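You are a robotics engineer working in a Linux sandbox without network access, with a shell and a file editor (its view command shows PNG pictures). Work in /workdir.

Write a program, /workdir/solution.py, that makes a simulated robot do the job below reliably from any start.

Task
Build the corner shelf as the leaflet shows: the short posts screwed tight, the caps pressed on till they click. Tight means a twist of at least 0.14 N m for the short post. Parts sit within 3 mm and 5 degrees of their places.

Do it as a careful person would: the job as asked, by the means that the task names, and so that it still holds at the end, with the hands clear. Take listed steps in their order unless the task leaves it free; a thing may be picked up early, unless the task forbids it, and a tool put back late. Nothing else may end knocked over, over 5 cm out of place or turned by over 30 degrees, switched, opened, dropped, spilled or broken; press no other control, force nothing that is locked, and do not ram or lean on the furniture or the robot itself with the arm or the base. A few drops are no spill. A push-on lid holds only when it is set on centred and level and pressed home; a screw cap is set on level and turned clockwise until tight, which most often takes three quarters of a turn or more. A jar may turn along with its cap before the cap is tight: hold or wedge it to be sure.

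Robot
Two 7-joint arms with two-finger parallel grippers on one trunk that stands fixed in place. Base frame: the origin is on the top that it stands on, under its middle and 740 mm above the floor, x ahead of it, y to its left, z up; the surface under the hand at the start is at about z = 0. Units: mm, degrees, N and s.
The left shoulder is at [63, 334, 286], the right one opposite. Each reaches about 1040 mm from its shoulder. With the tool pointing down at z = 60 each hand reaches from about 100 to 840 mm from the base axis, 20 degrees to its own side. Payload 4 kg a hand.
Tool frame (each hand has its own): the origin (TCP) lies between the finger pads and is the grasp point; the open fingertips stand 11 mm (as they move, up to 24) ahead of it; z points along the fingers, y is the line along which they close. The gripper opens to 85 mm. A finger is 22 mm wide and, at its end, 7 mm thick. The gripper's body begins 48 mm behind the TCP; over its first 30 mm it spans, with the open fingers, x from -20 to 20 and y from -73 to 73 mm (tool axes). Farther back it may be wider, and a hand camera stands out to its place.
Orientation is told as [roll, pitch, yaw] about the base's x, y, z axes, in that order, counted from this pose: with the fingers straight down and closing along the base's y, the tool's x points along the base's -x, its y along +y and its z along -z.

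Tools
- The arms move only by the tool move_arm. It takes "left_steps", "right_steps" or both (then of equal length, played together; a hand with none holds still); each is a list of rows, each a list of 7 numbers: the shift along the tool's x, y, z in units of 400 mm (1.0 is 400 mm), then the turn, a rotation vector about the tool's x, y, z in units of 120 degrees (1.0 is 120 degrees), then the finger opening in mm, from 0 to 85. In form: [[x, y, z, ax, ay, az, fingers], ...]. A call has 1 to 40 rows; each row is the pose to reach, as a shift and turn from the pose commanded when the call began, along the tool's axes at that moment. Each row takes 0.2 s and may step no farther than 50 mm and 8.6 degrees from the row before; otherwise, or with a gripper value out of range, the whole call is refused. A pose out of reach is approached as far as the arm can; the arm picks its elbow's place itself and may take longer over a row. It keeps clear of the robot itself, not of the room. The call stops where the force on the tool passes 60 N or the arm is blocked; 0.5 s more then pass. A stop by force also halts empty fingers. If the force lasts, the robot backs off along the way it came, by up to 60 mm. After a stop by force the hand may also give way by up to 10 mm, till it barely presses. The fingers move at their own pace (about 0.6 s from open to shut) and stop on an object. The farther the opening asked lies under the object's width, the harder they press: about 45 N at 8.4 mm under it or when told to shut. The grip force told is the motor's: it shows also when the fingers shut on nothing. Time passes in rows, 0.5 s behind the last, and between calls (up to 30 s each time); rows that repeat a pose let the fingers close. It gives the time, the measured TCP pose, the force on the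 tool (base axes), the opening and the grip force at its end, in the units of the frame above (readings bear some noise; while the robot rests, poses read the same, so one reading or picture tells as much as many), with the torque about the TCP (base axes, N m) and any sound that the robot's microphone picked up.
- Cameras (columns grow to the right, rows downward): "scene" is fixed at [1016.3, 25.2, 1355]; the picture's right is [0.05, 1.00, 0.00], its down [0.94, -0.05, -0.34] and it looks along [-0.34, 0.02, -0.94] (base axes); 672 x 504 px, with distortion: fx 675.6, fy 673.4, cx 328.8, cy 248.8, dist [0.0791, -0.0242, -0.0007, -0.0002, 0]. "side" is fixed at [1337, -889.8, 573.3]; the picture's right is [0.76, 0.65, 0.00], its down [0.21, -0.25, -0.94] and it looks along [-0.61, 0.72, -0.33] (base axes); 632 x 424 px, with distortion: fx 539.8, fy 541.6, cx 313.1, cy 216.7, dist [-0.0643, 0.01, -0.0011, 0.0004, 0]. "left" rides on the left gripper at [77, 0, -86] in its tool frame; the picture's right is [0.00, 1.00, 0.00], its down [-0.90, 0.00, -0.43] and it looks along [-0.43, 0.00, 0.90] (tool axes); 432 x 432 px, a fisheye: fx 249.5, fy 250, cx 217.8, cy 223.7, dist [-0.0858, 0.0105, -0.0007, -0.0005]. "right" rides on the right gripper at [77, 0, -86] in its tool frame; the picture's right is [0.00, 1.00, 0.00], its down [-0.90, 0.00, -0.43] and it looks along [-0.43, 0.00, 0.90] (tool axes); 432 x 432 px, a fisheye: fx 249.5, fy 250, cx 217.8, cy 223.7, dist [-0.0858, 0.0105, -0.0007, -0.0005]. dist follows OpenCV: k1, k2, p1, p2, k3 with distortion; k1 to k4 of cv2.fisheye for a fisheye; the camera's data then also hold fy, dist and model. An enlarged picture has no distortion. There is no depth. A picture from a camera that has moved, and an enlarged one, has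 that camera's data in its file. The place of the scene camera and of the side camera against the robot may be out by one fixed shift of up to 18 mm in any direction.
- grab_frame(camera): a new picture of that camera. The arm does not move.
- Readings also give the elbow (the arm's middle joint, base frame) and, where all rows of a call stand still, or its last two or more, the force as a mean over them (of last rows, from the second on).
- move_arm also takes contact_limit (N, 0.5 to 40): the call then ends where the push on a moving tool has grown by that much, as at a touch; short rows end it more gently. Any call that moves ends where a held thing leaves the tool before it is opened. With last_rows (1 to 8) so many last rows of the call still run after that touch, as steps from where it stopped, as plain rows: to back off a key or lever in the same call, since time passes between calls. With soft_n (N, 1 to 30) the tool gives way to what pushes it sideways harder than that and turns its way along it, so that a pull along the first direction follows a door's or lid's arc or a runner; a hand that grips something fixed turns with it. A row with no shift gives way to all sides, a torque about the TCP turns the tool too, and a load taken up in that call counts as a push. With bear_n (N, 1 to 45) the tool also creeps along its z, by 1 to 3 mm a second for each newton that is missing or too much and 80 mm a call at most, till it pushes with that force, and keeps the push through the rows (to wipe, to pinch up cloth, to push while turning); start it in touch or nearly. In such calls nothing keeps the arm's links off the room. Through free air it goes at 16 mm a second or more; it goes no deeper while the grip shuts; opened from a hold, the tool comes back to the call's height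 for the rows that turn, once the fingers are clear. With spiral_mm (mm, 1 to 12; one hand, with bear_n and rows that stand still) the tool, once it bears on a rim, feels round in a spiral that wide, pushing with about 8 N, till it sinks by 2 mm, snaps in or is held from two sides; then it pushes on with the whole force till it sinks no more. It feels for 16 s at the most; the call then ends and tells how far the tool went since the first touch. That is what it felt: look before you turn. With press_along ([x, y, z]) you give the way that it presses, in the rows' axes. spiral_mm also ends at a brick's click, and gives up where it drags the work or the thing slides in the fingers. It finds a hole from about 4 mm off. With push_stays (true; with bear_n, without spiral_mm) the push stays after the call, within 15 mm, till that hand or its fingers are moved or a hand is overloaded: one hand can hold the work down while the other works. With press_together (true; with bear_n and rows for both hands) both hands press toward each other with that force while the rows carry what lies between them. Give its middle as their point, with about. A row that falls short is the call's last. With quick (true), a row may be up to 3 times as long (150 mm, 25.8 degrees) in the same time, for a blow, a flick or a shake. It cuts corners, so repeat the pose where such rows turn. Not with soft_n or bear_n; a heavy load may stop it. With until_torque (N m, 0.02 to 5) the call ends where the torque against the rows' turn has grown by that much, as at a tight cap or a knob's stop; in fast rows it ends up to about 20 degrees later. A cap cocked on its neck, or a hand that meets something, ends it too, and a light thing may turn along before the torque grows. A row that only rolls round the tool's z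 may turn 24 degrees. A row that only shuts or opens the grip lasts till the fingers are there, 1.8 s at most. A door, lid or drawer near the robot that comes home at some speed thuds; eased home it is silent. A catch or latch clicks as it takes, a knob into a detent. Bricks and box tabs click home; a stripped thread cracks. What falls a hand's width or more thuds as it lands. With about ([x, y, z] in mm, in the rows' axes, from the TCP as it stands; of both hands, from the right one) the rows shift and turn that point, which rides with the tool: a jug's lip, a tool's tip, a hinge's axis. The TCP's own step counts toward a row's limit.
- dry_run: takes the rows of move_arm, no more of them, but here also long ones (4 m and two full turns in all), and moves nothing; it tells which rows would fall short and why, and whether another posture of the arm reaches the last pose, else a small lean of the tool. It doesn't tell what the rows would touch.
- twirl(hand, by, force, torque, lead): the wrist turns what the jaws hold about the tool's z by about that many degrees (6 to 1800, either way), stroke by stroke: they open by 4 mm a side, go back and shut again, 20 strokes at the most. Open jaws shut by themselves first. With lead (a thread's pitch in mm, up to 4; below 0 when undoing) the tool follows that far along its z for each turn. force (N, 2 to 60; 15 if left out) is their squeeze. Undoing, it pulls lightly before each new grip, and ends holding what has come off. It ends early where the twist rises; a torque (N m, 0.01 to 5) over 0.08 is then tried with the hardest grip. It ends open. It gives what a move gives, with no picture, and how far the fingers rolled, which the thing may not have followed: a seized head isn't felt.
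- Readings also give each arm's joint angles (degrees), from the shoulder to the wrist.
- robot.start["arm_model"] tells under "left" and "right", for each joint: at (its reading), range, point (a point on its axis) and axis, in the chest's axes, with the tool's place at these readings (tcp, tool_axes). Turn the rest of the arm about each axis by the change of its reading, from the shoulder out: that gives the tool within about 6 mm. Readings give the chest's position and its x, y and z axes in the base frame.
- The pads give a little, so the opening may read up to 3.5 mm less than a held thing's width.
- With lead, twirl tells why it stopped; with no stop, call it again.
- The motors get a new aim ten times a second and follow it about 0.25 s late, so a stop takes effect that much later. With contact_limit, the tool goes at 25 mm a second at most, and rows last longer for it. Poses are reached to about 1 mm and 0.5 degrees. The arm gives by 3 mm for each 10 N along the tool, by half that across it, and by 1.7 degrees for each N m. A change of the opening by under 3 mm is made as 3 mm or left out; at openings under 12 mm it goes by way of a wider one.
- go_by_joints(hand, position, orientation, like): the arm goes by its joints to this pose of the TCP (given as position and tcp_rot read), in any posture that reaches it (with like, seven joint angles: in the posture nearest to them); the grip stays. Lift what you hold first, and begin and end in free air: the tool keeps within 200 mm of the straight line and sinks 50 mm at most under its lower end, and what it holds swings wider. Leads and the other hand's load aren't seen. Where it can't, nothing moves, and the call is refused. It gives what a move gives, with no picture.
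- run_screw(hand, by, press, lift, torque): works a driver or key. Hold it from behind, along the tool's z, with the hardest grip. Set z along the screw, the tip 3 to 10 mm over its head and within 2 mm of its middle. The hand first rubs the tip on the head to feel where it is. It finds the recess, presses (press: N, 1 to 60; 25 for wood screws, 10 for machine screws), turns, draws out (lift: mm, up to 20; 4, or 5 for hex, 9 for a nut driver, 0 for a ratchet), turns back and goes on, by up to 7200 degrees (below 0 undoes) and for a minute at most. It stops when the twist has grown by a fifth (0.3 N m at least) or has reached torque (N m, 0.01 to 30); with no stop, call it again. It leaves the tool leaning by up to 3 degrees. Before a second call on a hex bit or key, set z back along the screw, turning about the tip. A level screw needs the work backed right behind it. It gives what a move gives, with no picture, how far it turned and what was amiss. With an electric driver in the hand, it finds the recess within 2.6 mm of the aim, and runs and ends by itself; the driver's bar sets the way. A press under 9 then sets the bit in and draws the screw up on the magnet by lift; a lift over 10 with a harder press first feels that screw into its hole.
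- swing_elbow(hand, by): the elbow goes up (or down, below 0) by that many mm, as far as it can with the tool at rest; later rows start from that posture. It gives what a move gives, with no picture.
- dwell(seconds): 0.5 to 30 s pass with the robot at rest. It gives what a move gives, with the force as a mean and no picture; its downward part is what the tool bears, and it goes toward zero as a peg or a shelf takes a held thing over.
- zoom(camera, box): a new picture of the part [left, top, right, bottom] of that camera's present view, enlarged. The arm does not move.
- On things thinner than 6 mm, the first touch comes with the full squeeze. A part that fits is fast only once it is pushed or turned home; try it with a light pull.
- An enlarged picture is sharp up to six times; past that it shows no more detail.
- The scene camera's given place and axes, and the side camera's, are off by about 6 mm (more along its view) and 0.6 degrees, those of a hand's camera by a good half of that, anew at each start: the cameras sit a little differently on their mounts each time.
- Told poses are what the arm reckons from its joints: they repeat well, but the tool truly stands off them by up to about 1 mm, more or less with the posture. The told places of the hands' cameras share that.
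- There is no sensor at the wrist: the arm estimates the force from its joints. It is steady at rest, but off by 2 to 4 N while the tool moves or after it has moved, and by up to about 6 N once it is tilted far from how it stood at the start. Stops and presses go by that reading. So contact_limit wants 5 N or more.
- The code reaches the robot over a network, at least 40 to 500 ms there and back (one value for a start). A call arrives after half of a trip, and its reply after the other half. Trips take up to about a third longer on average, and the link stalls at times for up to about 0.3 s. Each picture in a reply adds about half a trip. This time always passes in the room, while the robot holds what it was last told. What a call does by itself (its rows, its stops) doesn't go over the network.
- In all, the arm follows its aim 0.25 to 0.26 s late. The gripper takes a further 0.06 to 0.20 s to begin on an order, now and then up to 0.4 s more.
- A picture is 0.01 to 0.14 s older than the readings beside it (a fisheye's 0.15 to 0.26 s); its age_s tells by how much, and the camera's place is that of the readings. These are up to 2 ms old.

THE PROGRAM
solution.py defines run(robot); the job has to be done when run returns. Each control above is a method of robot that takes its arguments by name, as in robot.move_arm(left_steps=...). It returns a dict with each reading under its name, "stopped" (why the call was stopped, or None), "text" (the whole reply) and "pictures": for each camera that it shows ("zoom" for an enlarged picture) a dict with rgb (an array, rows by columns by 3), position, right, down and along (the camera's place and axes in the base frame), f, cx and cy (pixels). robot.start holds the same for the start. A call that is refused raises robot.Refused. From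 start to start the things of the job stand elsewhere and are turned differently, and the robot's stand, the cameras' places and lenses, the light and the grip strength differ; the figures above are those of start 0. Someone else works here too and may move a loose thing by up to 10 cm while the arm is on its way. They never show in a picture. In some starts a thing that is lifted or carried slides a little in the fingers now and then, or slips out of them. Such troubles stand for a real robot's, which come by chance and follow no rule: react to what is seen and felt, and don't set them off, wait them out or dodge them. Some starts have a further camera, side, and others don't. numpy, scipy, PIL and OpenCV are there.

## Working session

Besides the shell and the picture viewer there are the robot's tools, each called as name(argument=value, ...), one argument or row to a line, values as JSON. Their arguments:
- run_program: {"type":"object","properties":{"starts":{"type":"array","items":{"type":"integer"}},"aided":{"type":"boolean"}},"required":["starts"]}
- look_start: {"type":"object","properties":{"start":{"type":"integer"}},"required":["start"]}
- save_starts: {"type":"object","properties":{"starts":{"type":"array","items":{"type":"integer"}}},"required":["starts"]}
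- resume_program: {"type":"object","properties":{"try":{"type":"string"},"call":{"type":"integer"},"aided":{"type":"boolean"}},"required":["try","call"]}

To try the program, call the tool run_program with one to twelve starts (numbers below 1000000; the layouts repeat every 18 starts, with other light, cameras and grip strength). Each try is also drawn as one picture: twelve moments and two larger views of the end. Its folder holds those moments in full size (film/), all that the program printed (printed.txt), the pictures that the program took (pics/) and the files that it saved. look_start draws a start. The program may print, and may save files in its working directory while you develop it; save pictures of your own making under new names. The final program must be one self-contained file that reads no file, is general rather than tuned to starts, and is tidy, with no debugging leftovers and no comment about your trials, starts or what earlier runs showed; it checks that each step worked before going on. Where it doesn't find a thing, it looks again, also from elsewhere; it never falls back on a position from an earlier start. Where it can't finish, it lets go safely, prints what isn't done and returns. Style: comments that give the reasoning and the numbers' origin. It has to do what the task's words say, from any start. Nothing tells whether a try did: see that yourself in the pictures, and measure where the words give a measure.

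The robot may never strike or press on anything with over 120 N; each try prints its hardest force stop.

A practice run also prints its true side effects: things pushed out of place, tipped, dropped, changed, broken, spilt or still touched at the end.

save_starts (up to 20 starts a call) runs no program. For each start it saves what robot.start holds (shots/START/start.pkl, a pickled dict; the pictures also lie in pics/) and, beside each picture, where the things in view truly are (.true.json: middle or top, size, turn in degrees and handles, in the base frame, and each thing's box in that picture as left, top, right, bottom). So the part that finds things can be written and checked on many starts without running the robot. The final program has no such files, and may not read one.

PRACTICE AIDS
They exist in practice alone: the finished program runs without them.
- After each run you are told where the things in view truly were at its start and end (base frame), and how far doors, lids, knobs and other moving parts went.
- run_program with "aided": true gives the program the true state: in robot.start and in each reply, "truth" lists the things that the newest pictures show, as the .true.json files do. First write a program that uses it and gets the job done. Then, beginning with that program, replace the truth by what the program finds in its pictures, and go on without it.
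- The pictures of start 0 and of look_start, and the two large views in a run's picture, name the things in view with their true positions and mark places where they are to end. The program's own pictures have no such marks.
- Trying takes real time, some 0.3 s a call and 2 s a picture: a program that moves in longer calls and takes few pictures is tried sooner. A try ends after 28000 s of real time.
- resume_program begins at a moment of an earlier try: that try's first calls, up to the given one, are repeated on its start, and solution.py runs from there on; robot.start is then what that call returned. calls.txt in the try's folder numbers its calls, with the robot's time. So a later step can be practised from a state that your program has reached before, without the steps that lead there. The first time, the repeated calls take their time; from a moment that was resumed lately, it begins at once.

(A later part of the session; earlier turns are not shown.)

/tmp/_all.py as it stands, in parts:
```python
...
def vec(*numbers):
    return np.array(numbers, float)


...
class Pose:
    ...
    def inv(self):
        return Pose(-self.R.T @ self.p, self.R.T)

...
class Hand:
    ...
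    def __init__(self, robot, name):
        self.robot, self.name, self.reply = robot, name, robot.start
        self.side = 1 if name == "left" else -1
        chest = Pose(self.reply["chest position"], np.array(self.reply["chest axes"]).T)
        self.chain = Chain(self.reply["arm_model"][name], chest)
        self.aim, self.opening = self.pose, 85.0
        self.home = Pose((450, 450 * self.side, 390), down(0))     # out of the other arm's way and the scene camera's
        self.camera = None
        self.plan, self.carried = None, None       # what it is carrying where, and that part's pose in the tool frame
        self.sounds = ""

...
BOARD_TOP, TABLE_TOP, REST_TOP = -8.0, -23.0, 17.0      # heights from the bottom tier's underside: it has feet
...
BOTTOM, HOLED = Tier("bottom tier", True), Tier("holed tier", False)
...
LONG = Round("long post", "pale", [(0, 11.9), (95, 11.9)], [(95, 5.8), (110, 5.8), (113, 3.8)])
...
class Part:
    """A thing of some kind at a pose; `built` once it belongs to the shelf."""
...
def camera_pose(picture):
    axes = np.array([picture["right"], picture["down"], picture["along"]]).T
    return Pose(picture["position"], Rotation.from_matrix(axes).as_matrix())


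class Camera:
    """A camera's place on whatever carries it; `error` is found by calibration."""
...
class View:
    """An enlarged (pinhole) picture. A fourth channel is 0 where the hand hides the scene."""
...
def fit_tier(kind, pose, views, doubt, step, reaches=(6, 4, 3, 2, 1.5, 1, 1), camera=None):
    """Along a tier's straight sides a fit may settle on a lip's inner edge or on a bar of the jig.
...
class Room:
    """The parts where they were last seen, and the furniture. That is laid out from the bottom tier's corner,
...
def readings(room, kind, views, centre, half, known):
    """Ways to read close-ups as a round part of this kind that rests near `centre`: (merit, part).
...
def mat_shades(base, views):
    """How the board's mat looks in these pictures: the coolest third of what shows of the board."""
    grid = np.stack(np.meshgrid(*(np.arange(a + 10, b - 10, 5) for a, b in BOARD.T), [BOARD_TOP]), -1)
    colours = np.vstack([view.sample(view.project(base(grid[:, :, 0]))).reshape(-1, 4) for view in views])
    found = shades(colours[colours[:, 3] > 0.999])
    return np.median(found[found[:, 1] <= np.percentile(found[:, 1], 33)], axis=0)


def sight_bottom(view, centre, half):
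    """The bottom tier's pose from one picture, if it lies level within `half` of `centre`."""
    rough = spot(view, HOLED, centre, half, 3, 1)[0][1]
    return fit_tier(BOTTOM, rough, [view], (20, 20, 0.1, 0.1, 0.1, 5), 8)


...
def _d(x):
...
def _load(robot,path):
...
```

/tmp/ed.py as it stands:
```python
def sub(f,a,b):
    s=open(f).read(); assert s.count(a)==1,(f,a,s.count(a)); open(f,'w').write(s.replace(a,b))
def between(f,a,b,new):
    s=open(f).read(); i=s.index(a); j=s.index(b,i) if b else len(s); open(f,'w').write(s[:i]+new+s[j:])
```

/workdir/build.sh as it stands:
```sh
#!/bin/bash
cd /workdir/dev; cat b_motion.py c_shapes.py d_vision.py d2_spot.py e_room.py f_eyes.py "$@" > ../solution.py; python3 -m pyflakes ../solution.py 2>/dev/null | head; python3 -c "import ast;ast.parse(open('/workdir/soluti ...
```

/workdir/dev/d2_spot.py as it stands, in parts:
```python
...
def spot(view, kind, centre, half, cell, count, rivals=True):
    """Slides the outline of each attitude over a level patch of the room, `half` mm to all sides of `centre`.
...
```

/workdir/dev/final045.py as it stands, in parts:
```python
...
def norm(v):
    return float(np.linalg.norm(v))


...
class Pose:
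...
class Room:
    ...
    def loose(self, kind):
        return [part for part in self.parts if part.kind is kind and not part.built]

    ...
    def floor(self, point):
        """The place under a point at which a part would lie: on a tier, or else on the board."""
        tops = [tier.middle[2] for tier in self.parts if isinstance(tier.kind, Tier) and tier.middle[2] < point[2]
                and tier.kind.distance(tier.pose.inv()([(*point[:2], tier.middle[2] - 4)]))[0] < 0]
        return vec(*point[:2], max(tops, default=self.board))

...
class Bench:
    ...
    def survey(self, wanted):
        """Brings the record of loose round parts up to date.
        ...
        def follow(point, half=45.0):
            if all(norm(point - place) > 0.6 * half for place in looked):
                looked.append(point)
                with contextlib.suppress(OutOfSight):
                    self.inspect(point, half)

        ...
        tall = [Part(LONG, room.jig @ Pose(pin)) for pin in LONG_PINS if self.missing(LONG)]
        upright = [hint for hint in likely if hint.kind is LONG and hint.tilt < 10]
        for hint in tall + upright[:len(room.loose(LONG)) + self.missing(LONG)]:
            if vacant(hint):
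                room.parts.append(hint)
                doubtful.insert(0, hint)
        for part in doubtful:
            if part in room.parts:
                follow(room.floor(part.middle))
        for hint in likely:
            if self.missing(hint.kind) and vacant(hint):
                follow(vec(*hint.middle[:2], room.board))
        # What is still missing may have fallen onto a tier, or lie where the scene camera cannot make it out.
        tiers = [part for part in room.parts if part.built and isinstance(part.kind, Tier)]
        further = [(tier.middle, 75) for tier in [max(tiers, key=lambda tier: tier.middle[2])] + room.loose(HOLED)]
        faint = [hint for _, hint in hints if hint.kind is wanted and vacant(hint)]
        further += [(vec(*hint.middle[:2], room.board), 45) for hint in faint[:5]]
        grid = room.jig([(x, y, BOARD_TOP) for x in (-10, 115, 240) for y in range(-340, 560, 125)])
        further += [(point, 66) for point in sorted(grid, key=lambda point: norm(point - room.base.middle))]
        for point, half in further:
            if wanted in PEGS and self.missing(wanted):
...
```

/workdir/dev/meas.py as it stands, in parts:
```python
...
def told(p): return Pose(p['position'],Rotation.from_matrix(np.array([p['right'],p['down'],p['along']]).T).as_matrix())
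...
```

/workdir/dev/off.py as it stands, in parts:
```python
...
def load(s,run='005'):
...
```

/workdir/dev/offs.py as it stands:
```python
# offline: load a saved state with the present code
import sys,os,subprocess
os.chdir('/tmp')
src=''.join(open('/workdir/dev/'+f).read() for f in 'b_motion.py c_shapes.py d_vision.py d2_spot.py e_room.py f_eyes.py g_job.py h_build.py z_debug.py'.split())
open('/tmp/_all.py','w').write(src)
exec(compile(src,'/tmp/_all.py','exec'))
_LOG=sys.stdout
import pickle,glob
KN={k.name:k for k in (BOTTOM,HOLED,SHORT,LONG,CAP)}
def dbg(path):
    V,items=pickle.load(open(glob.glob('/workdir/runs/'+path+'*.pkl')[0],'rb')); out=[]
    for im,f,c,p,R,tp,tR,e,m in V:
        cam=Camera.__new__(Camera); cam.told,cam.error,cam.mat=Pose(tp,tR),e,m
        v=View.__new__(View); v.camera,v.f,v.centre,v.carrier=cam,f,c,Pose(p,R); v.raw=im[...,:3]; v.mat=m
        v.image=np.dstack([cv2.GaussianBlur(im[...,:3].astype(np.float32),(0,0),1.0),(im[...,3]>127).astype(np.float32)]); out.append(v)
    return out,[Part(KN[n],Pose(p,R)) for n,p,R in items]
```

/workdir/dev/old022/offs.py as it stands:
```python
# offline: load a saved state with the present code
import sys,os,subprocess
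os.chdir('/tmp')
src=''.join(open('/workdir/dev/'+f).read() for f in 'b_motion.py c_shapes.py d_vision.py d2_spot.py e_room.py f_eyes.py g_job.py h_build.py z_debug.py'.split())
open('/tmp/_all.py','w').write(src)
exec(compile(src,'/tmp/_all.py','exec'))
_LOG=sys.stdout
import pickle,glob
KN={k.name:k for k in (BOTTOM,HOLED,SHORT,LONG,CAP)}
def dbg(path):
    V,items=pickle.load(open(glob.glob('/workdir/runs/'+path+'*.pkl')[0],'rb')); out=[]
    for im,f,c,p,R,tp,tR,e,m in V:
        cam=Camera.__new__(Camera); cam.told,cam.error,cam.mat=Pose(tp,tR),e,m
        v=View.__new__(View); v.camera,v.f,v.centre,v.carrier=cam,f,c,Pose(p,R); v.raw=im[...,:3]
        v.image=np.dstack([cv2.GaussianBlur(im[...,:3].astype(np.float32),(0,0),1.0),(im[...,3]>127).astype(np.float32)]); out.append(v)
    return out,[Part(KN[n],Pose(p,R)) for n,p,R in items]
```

View /tmp/m.png

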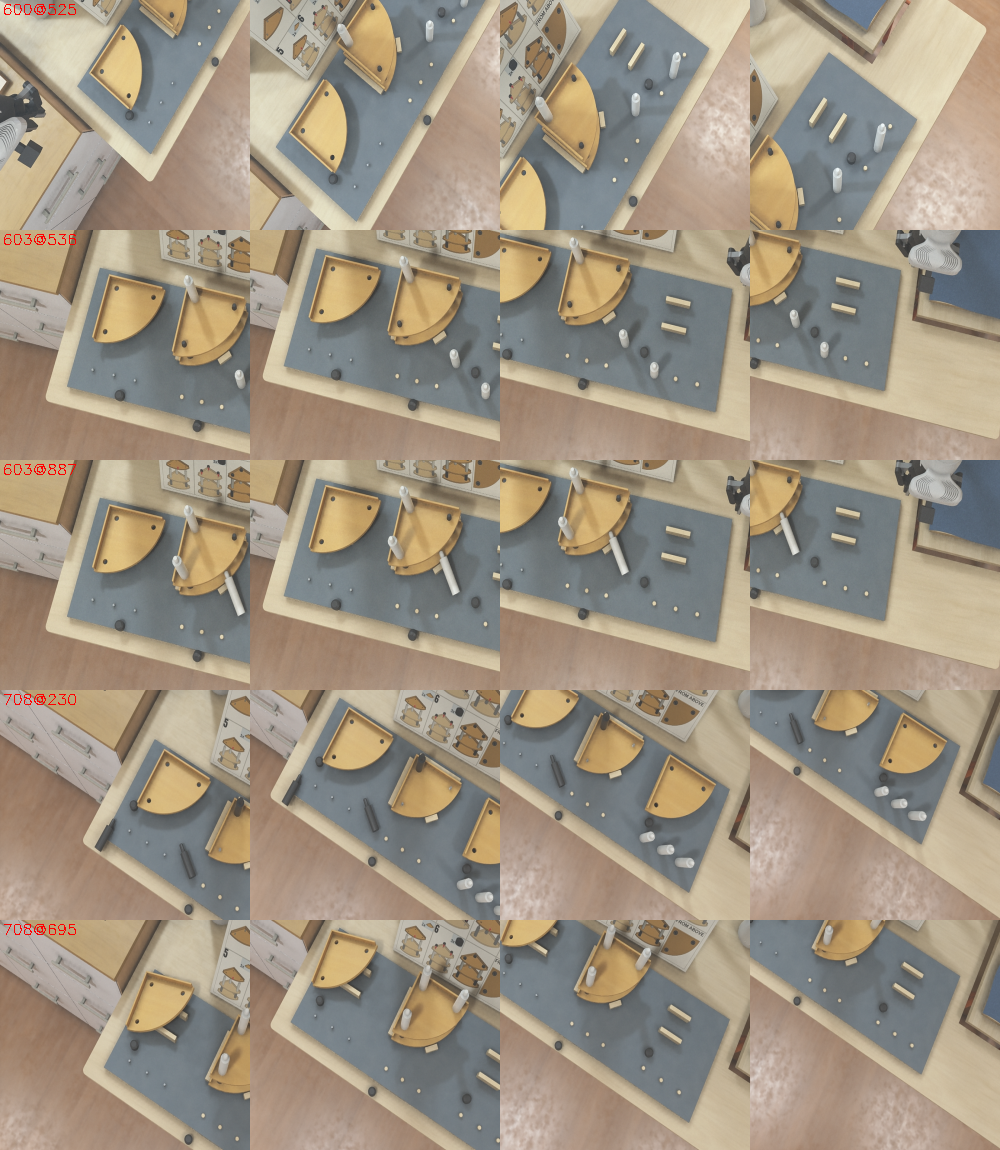

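```bash
cd /workdir && cat > /tmp/r603.py <<'EOF'
exec(open('/workdir/dev/offs.py').read())
import json
run='/workdir/runs/045_start603'
zc=[int(l.split()[0]) for l in open(run+'/calls.txt') if l.split()[-1]=='zoom']
pics=sorted(glob.glob(run+'/pics/*_zoom.png'),key=lambda p:int(p.split('/')[-1].split('_')[0]))
m=dict(zip(zc,pics))
def pic(c):
    p=json.load(open(m[c][:-3]+'json')); p['rgb']=cv2.imread(m[c])[...,::-1].copy(); return p
EOF
cat > /tmp/t.py <<'EOF'
exec(open('/tmp/r603.py').read())
print([(c,np.round(pic(c)['position']).astype(int).tolist()) for c in zc if c<60])
cs=[c for c in zc if 557<c<640]
ims=[]
for c in cs[:20]:
    im=cv2.resize(cv2.imread(m[c]),(120,120),interpolation=cv2.INTER_AREA); cv2.putText(im,str(c),(2,12),0,0.45,(0,0,255),1); ims.append(im)
cv2.imwrite('/tmp/m.png',np.vstack([np.hstack(ims[:10]),np.hstack(ims[10:20])]))
print([(c,np.round(pic(c)['position']).astype(int).tolist()) for c in cs[:12]])
EOF
python3 /tmp/t.py
```

```text
[(5, [770, 302, 1173]), (9, [373, -12, 292]), (13, [522, 28, 262]), (17, [501, -2, 292]), (21, [521, 97, 262]), (25, [371, 127, 293]), (29, [501, -111, 243]), (35, [371, -13, 293]), (39, [521, 28, 263]), (43, [500, -3, 293]), (47, [522, 96, 263]), (51, [372, 126, 293]), (55, [501, 227, 244]), (58, [770, 302, 1173]), (59, [770, 302, 1173])]Traceback (most recent call last):
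  File "/tmp/t.py", line 7, in <module>
    cv2.imwrite('/tmp/m.png',np.vstack([np.hstack(ims[:10]),np.hstack(ims[10:20])]))
                             ~~~~~~~~~^^^^^^^^^^^^^^^^^^^^^^^^^^^^^^^^^^^^^^^^^^^^^
    return _nx.concatenate(arrs, 0, dtype=dtype, casting=casting)
           ~~~~~~~~~~~~~~~^^^^^^^^^^^^^^^^^^^^^^^^^^^^^^^^^^^^^^^
ValueError: all the input array dimensions except for the concatenation axis must match exactly, but along dimension 1, the array at index 0 has size 1200 and the array at index 1 has size 1080
```

View /tmp/m.png

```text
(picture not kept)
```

```bash
cd /workdir && sed -i 's/557<c<640/557<c<650/; s#/tmp/m.png#/tmp/m2.png#; /c<60/d' /tmp/t.py && python3 /tmp/t.py
```

```text
[(561, [533, 232, 264]), (565, [534, 100, 263]), (569, [599, 271, 264]), (573, [599, 403, 264]), (577, [383, 496, 314]), (581, [223, 496, 314]), (585, [370, 51, 368]), (589, [507, 52, 368]), (595, [436, -274, 299]), (599, [436, -138, 300]), (603, [381, -453, 259]), (607, [513, -453, 259])]
```

View /tmp/m2.png

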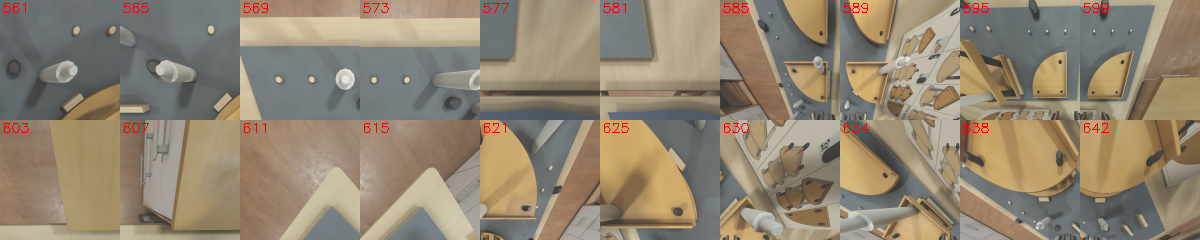

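```bash
cd /workdir && cat >> /tmp/r603.py <<'EOF'
b0=_load(None,'/workdir/runs/042_start501/state_c759.pkl'); told=b0.hands[1].camera.told
cam=Camera(pic(35),told)
def view(c,w=85):
    p=pic(c); return View(p,cam,camera_pose(p)@told.inv(),w)
V=[view(c) for c in (35,39,43,47,51,55)]
pose=sight_bottom(V[1],vec(440,55,-TABLE_TOP),60)
pose=fit_tier(BOTTOM,pose,V,(20,20,0.3,0.2,0.2,5),7,(10,8,6,4,3,2,1.5,1,1),cam); cam.mat=mat_shades(pose,V)
room=Room(Part(BOTTOM,pose))
EOF
cat > /tmp/t.py <<'EOF'
exec(open('/tmp/r603.py').read())
print(pose.p,cam.error)
V=[view(c,37) for c in (561,565)]
c=vec(533,166,room.board)
for v in V: print([(round(s,2),_d(Part(LONG,p))) for s,p in spot(v,LONG,c,51,1.5,7)])
print([(round(s,2),_d(p)) for s,p in readings(room,LONG,V,c,51,[])])
print([(c,np.round(pic(c)['position']).astype(int).tolist()) for c in zc if 615<c<700])
EOF
python3 /tmp/t.py; sed -n '/^def spot/,$p' dev/d2_spot.py
```

```text
[364.8 -20.7  22.9] [ 0.7 -1.2  2.9  0.2 -0.3 -0.2]
[(0.45, 'L[546.5 166.   71.4] t0 b0'), (0.3, 'L[542.  136.   71.4] t0 b0'), (0.21, 'L[543.5 173.5  26.6] t90 b102'), (0.2, 'L[548.  154.   26.6] t90 b-78'), (0.19, 'L[507.5 130.   26.6] t90 b-168'), (0.18, 'L[573.5 167.5  26.8] t90 b60'), (0.18, 'L[513.5 158.5  26.6] t90 b138')]
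[(0.57, 'L[545.  172.   71.4] t0 b0'), (0.34, 'L[554.  206.5  71.4] t0 b0'), (0.3, 'L[554.  215.5  26.6] t90 b78'), (0.28, 'L[543.5 167.5  26.6] t90 b-102'), (0.27, 'L[552.5 214.   26.8] t90 b-96'), (0.27, 'L[546.5 185.5  26.6] t90 b78'), (0.22, 'L[521.  145.   26.6] t90 b48')]
[(np.float64(0.28), 'L[543.3 166.2  72. ] t2 b115'), (np.float64(0.41), 'L[542.8 170.7  72.9] t3 b-110'), (np.float64(0.56), 'L[542.4 168.7  72.1] t0 b-167'), (np.float64(0.55), 'L[542.4 168.7  72.1] t0 b-167'), (np.float64(0.42), 'L[542.8 168.4  72.4] t0 b-39'), (np.float64(0.42), 'L[542.8 168.4  72.4] t0 b-39'), (np.float64(0.42), 'L[542.9 170.6  72.7] t3 b-111'), (np.float64(0.56), 'L[542.4 168.6  72. ] t0 b-169'), (np.float64(0.55), 'L[542.4 168.7  72.1] t0 b-168'), (np.float64(0.42), 'L[542.9 170.7  72.8] t3 b-111'), (np.float64(0.42), 'L[542.9 170.7  72.8] t3 b-111')]
[(621, [413, 14, 264]), (625, [545, 15, 264]), (630, [402, -33, 263]), (634, [309, 61, 263]), (638, [434, 186, 263]), (642, [527, 93, 264]), (646, [402, 92, 263]), (650, [309, 186, 263]), (656, [528, -157, 260]), (660, [435, -63, 260]), (666, [604, 82, 264]), (670, [604, -50, 264]), (676, [356, -191, 310]), (680, [356, -32, 311]), (686, [604, 207, 264]), (690, [604, 75, 264]), (694, [479, 200, 264]), (698, [478, 332, 264])]
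def spot(view, kind, centre, half, cell, count, rivals=True):
    """Slides the outline of each attitude over a level patch of the room, `half` mm to all sides of `centre`.
    Gives the best places as (share of the outline that lies on edges, pose); with `rivals`, also unlike
    attitudes at the same place."""
    poses = attitudes(kind)
    eye, level = view.pose.p, centre[2] + min(pose(kind.middle)[2] for pose in poses)

    def flatten(points):
        return ((eye + (points - eye) * (level - eye[2]) / (points[:, 2:] - eye[2])) - centre)[:, :2] / cell

    outlines = []
    for pose in poses:
        pose = pose + centre
        parts = kind.edges(pose.inv()(eye), lambda p: flatten(pose(p)))
        marks = [(tone, int(round(bearing(normal) / 22.5)) % 16, *np.rint(at).astype(int))
                 for points, normals, tone in parts if len(points)
                 for at, normal in zip(flatten(pose(points)), normals)]
        outlines.append((pose, marks[::1 + len(marks) // 100]))
    inner = int(half / cell)
    rim = max(max(abs(i), abs(j)) for _, marks in outlines for _, _, i, j in marks)
    ticks = (np.arange(4 * (inner + rim) + 2) / 2 - inner - rim - 0.25) * cell
    plane = np.stack(np.meshgrid(centre[0] + ticks, centre[1] + ticks, [level], indexing="ij"), -1)[:, :, 0]
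    patch = cv2.resize(view.sample(view.project(plane)), None, fx=0.5, fy=0.5, interpolation=cv2.INTER_AREA)
    known = cv2.erode(patch[..., 3], np.ones((3, 3))) > 0.999
    colour = cv2.blur(patch[..., :3], (3, 3))
    slope = np.stack([cv2.Sobel(patch[..., :3], -1, *order) / 4 for order in ((0, 1), (1, 0))], -1)

    @functools.lru_cache(maxsize=None)
    def response(tone, way):
        along, across = (slope @ heading(22.5 * way + extra)[:2].astype(np.float32) for extra in (0, 90))
        crosswise = np.maximum(contrast(tone, across, colour), contrast(tone, -across, colour))
        strength = contrast(tone, along, colour) - crosswise
        sides = (np.roll(patch, np.rint(off * heading(22.5 * way)[:2]).astype(int), (0, 1)) for off in (1.5, -1.5))
        strength = np.tanh(np.maximum(strength - 0.03, 0) / 0.2) * known * suits(tone, *sides, view.mat)
        return (strength + cv2.dilate(strength, np.ones((3, 3)))) / 2

    side = 2 * inner + 1
    scores = np.array([sum(response(tone, way)[rim + i:rim + i + side, rim + j:rim + j + side]
                           for tone, way, i, j in marks) / len(marks) for _, marks in outlines])
    found = []
    for _ in range(count):
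        k, i, j = np.unravel_index(scores.argmax(), scores.shape)
        found.append((float(scores[k, i, j]), outlines[k][0] + cell * vec(i - inner, j - inner, 0)))
        alike = [not rivals or angle(pose.axis, poses[k].axis) < 40 for pose in poses]
        near = int(min(kind.size, 60) / 2 / cell)
        scores[alike, max(i - near, 0):i + near + 1, max(j - near, 0):j + near + 1] = 0
    return found
```

```bash
cd /workdir && cat > /tmp/t.py <<'EOF'
exec(open('/tmp/r603.py').read())
b=b0; b.room=room; room.parts=[room.base]
for kind,p,built in ((LONG,(391,6,111),True),(LONG,(600,335,15),False),(LONG,(600,270,15),False)):
    part=Part(kind,Pose(p)); part.built=built; room.parts.append(part)
b.hints=lambda:[(0.7,Part(LONG,Pose((600,270,15)))),(0.6,Part(LONG,Pose((533,166,15))))]
b.nearest=lambda p:None
class Lost(Exception): pass
def look(room,hand,centre,*a):
    for at,cs in (((533,166),(561,565)),((600,335),(569,573))):
        if norm(centre[:2]-at)<10: return [view(c,37) for c in cs]
    raise Lost()
try: b.survey(LONG); print('FOUND',_d(room.loose(LONG)))
except Lost: print('goes on searching, has',_d(room.loose(LONG)))
EOF
echo before:; python3 /tmp/t.py | tail -1
cat > /tmp/p.py <<'EOF'
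exec(open('/tmp/ed.py').read())
sub('dev/g_job.py','''                follow(room.floor(part.middle))
        for hint in likely:
''','''                follow(room.floor(part.middle))
        # With the stale entries gone, less evidence will do for what is missing, so any place is worth a second look.
        looked.clear()
        for hint in likely:
''')
EOF
python3 /tmp/p.py; echo after:; python3 /tmp/t.py | tail -1; awk 'length>120{print FILENAME": "FNR}' dev/[b-h]*_*.py; ./build.sh g_job.py h_build.py; diff dev/final045.py solution.py; cp solution.py dev/final051.py
```

```text
before:
goes on searching, has [L[600.  270.   71.5] t0 b0]
after:
FOUND [L[600.  270.   71.5] t0 b0, L[542.4 168.7  72. ] t0 b-167]
dev/cap_util.py: 10
dev/cap_util.py: 18
dev/cap_util.py: 23
dev/cap_util.py: 27
1506a1507,1508
>         # With the stale entries gone, less evidence will do for what is missing, so any place is worth a second look.
>         looked.clear()
```

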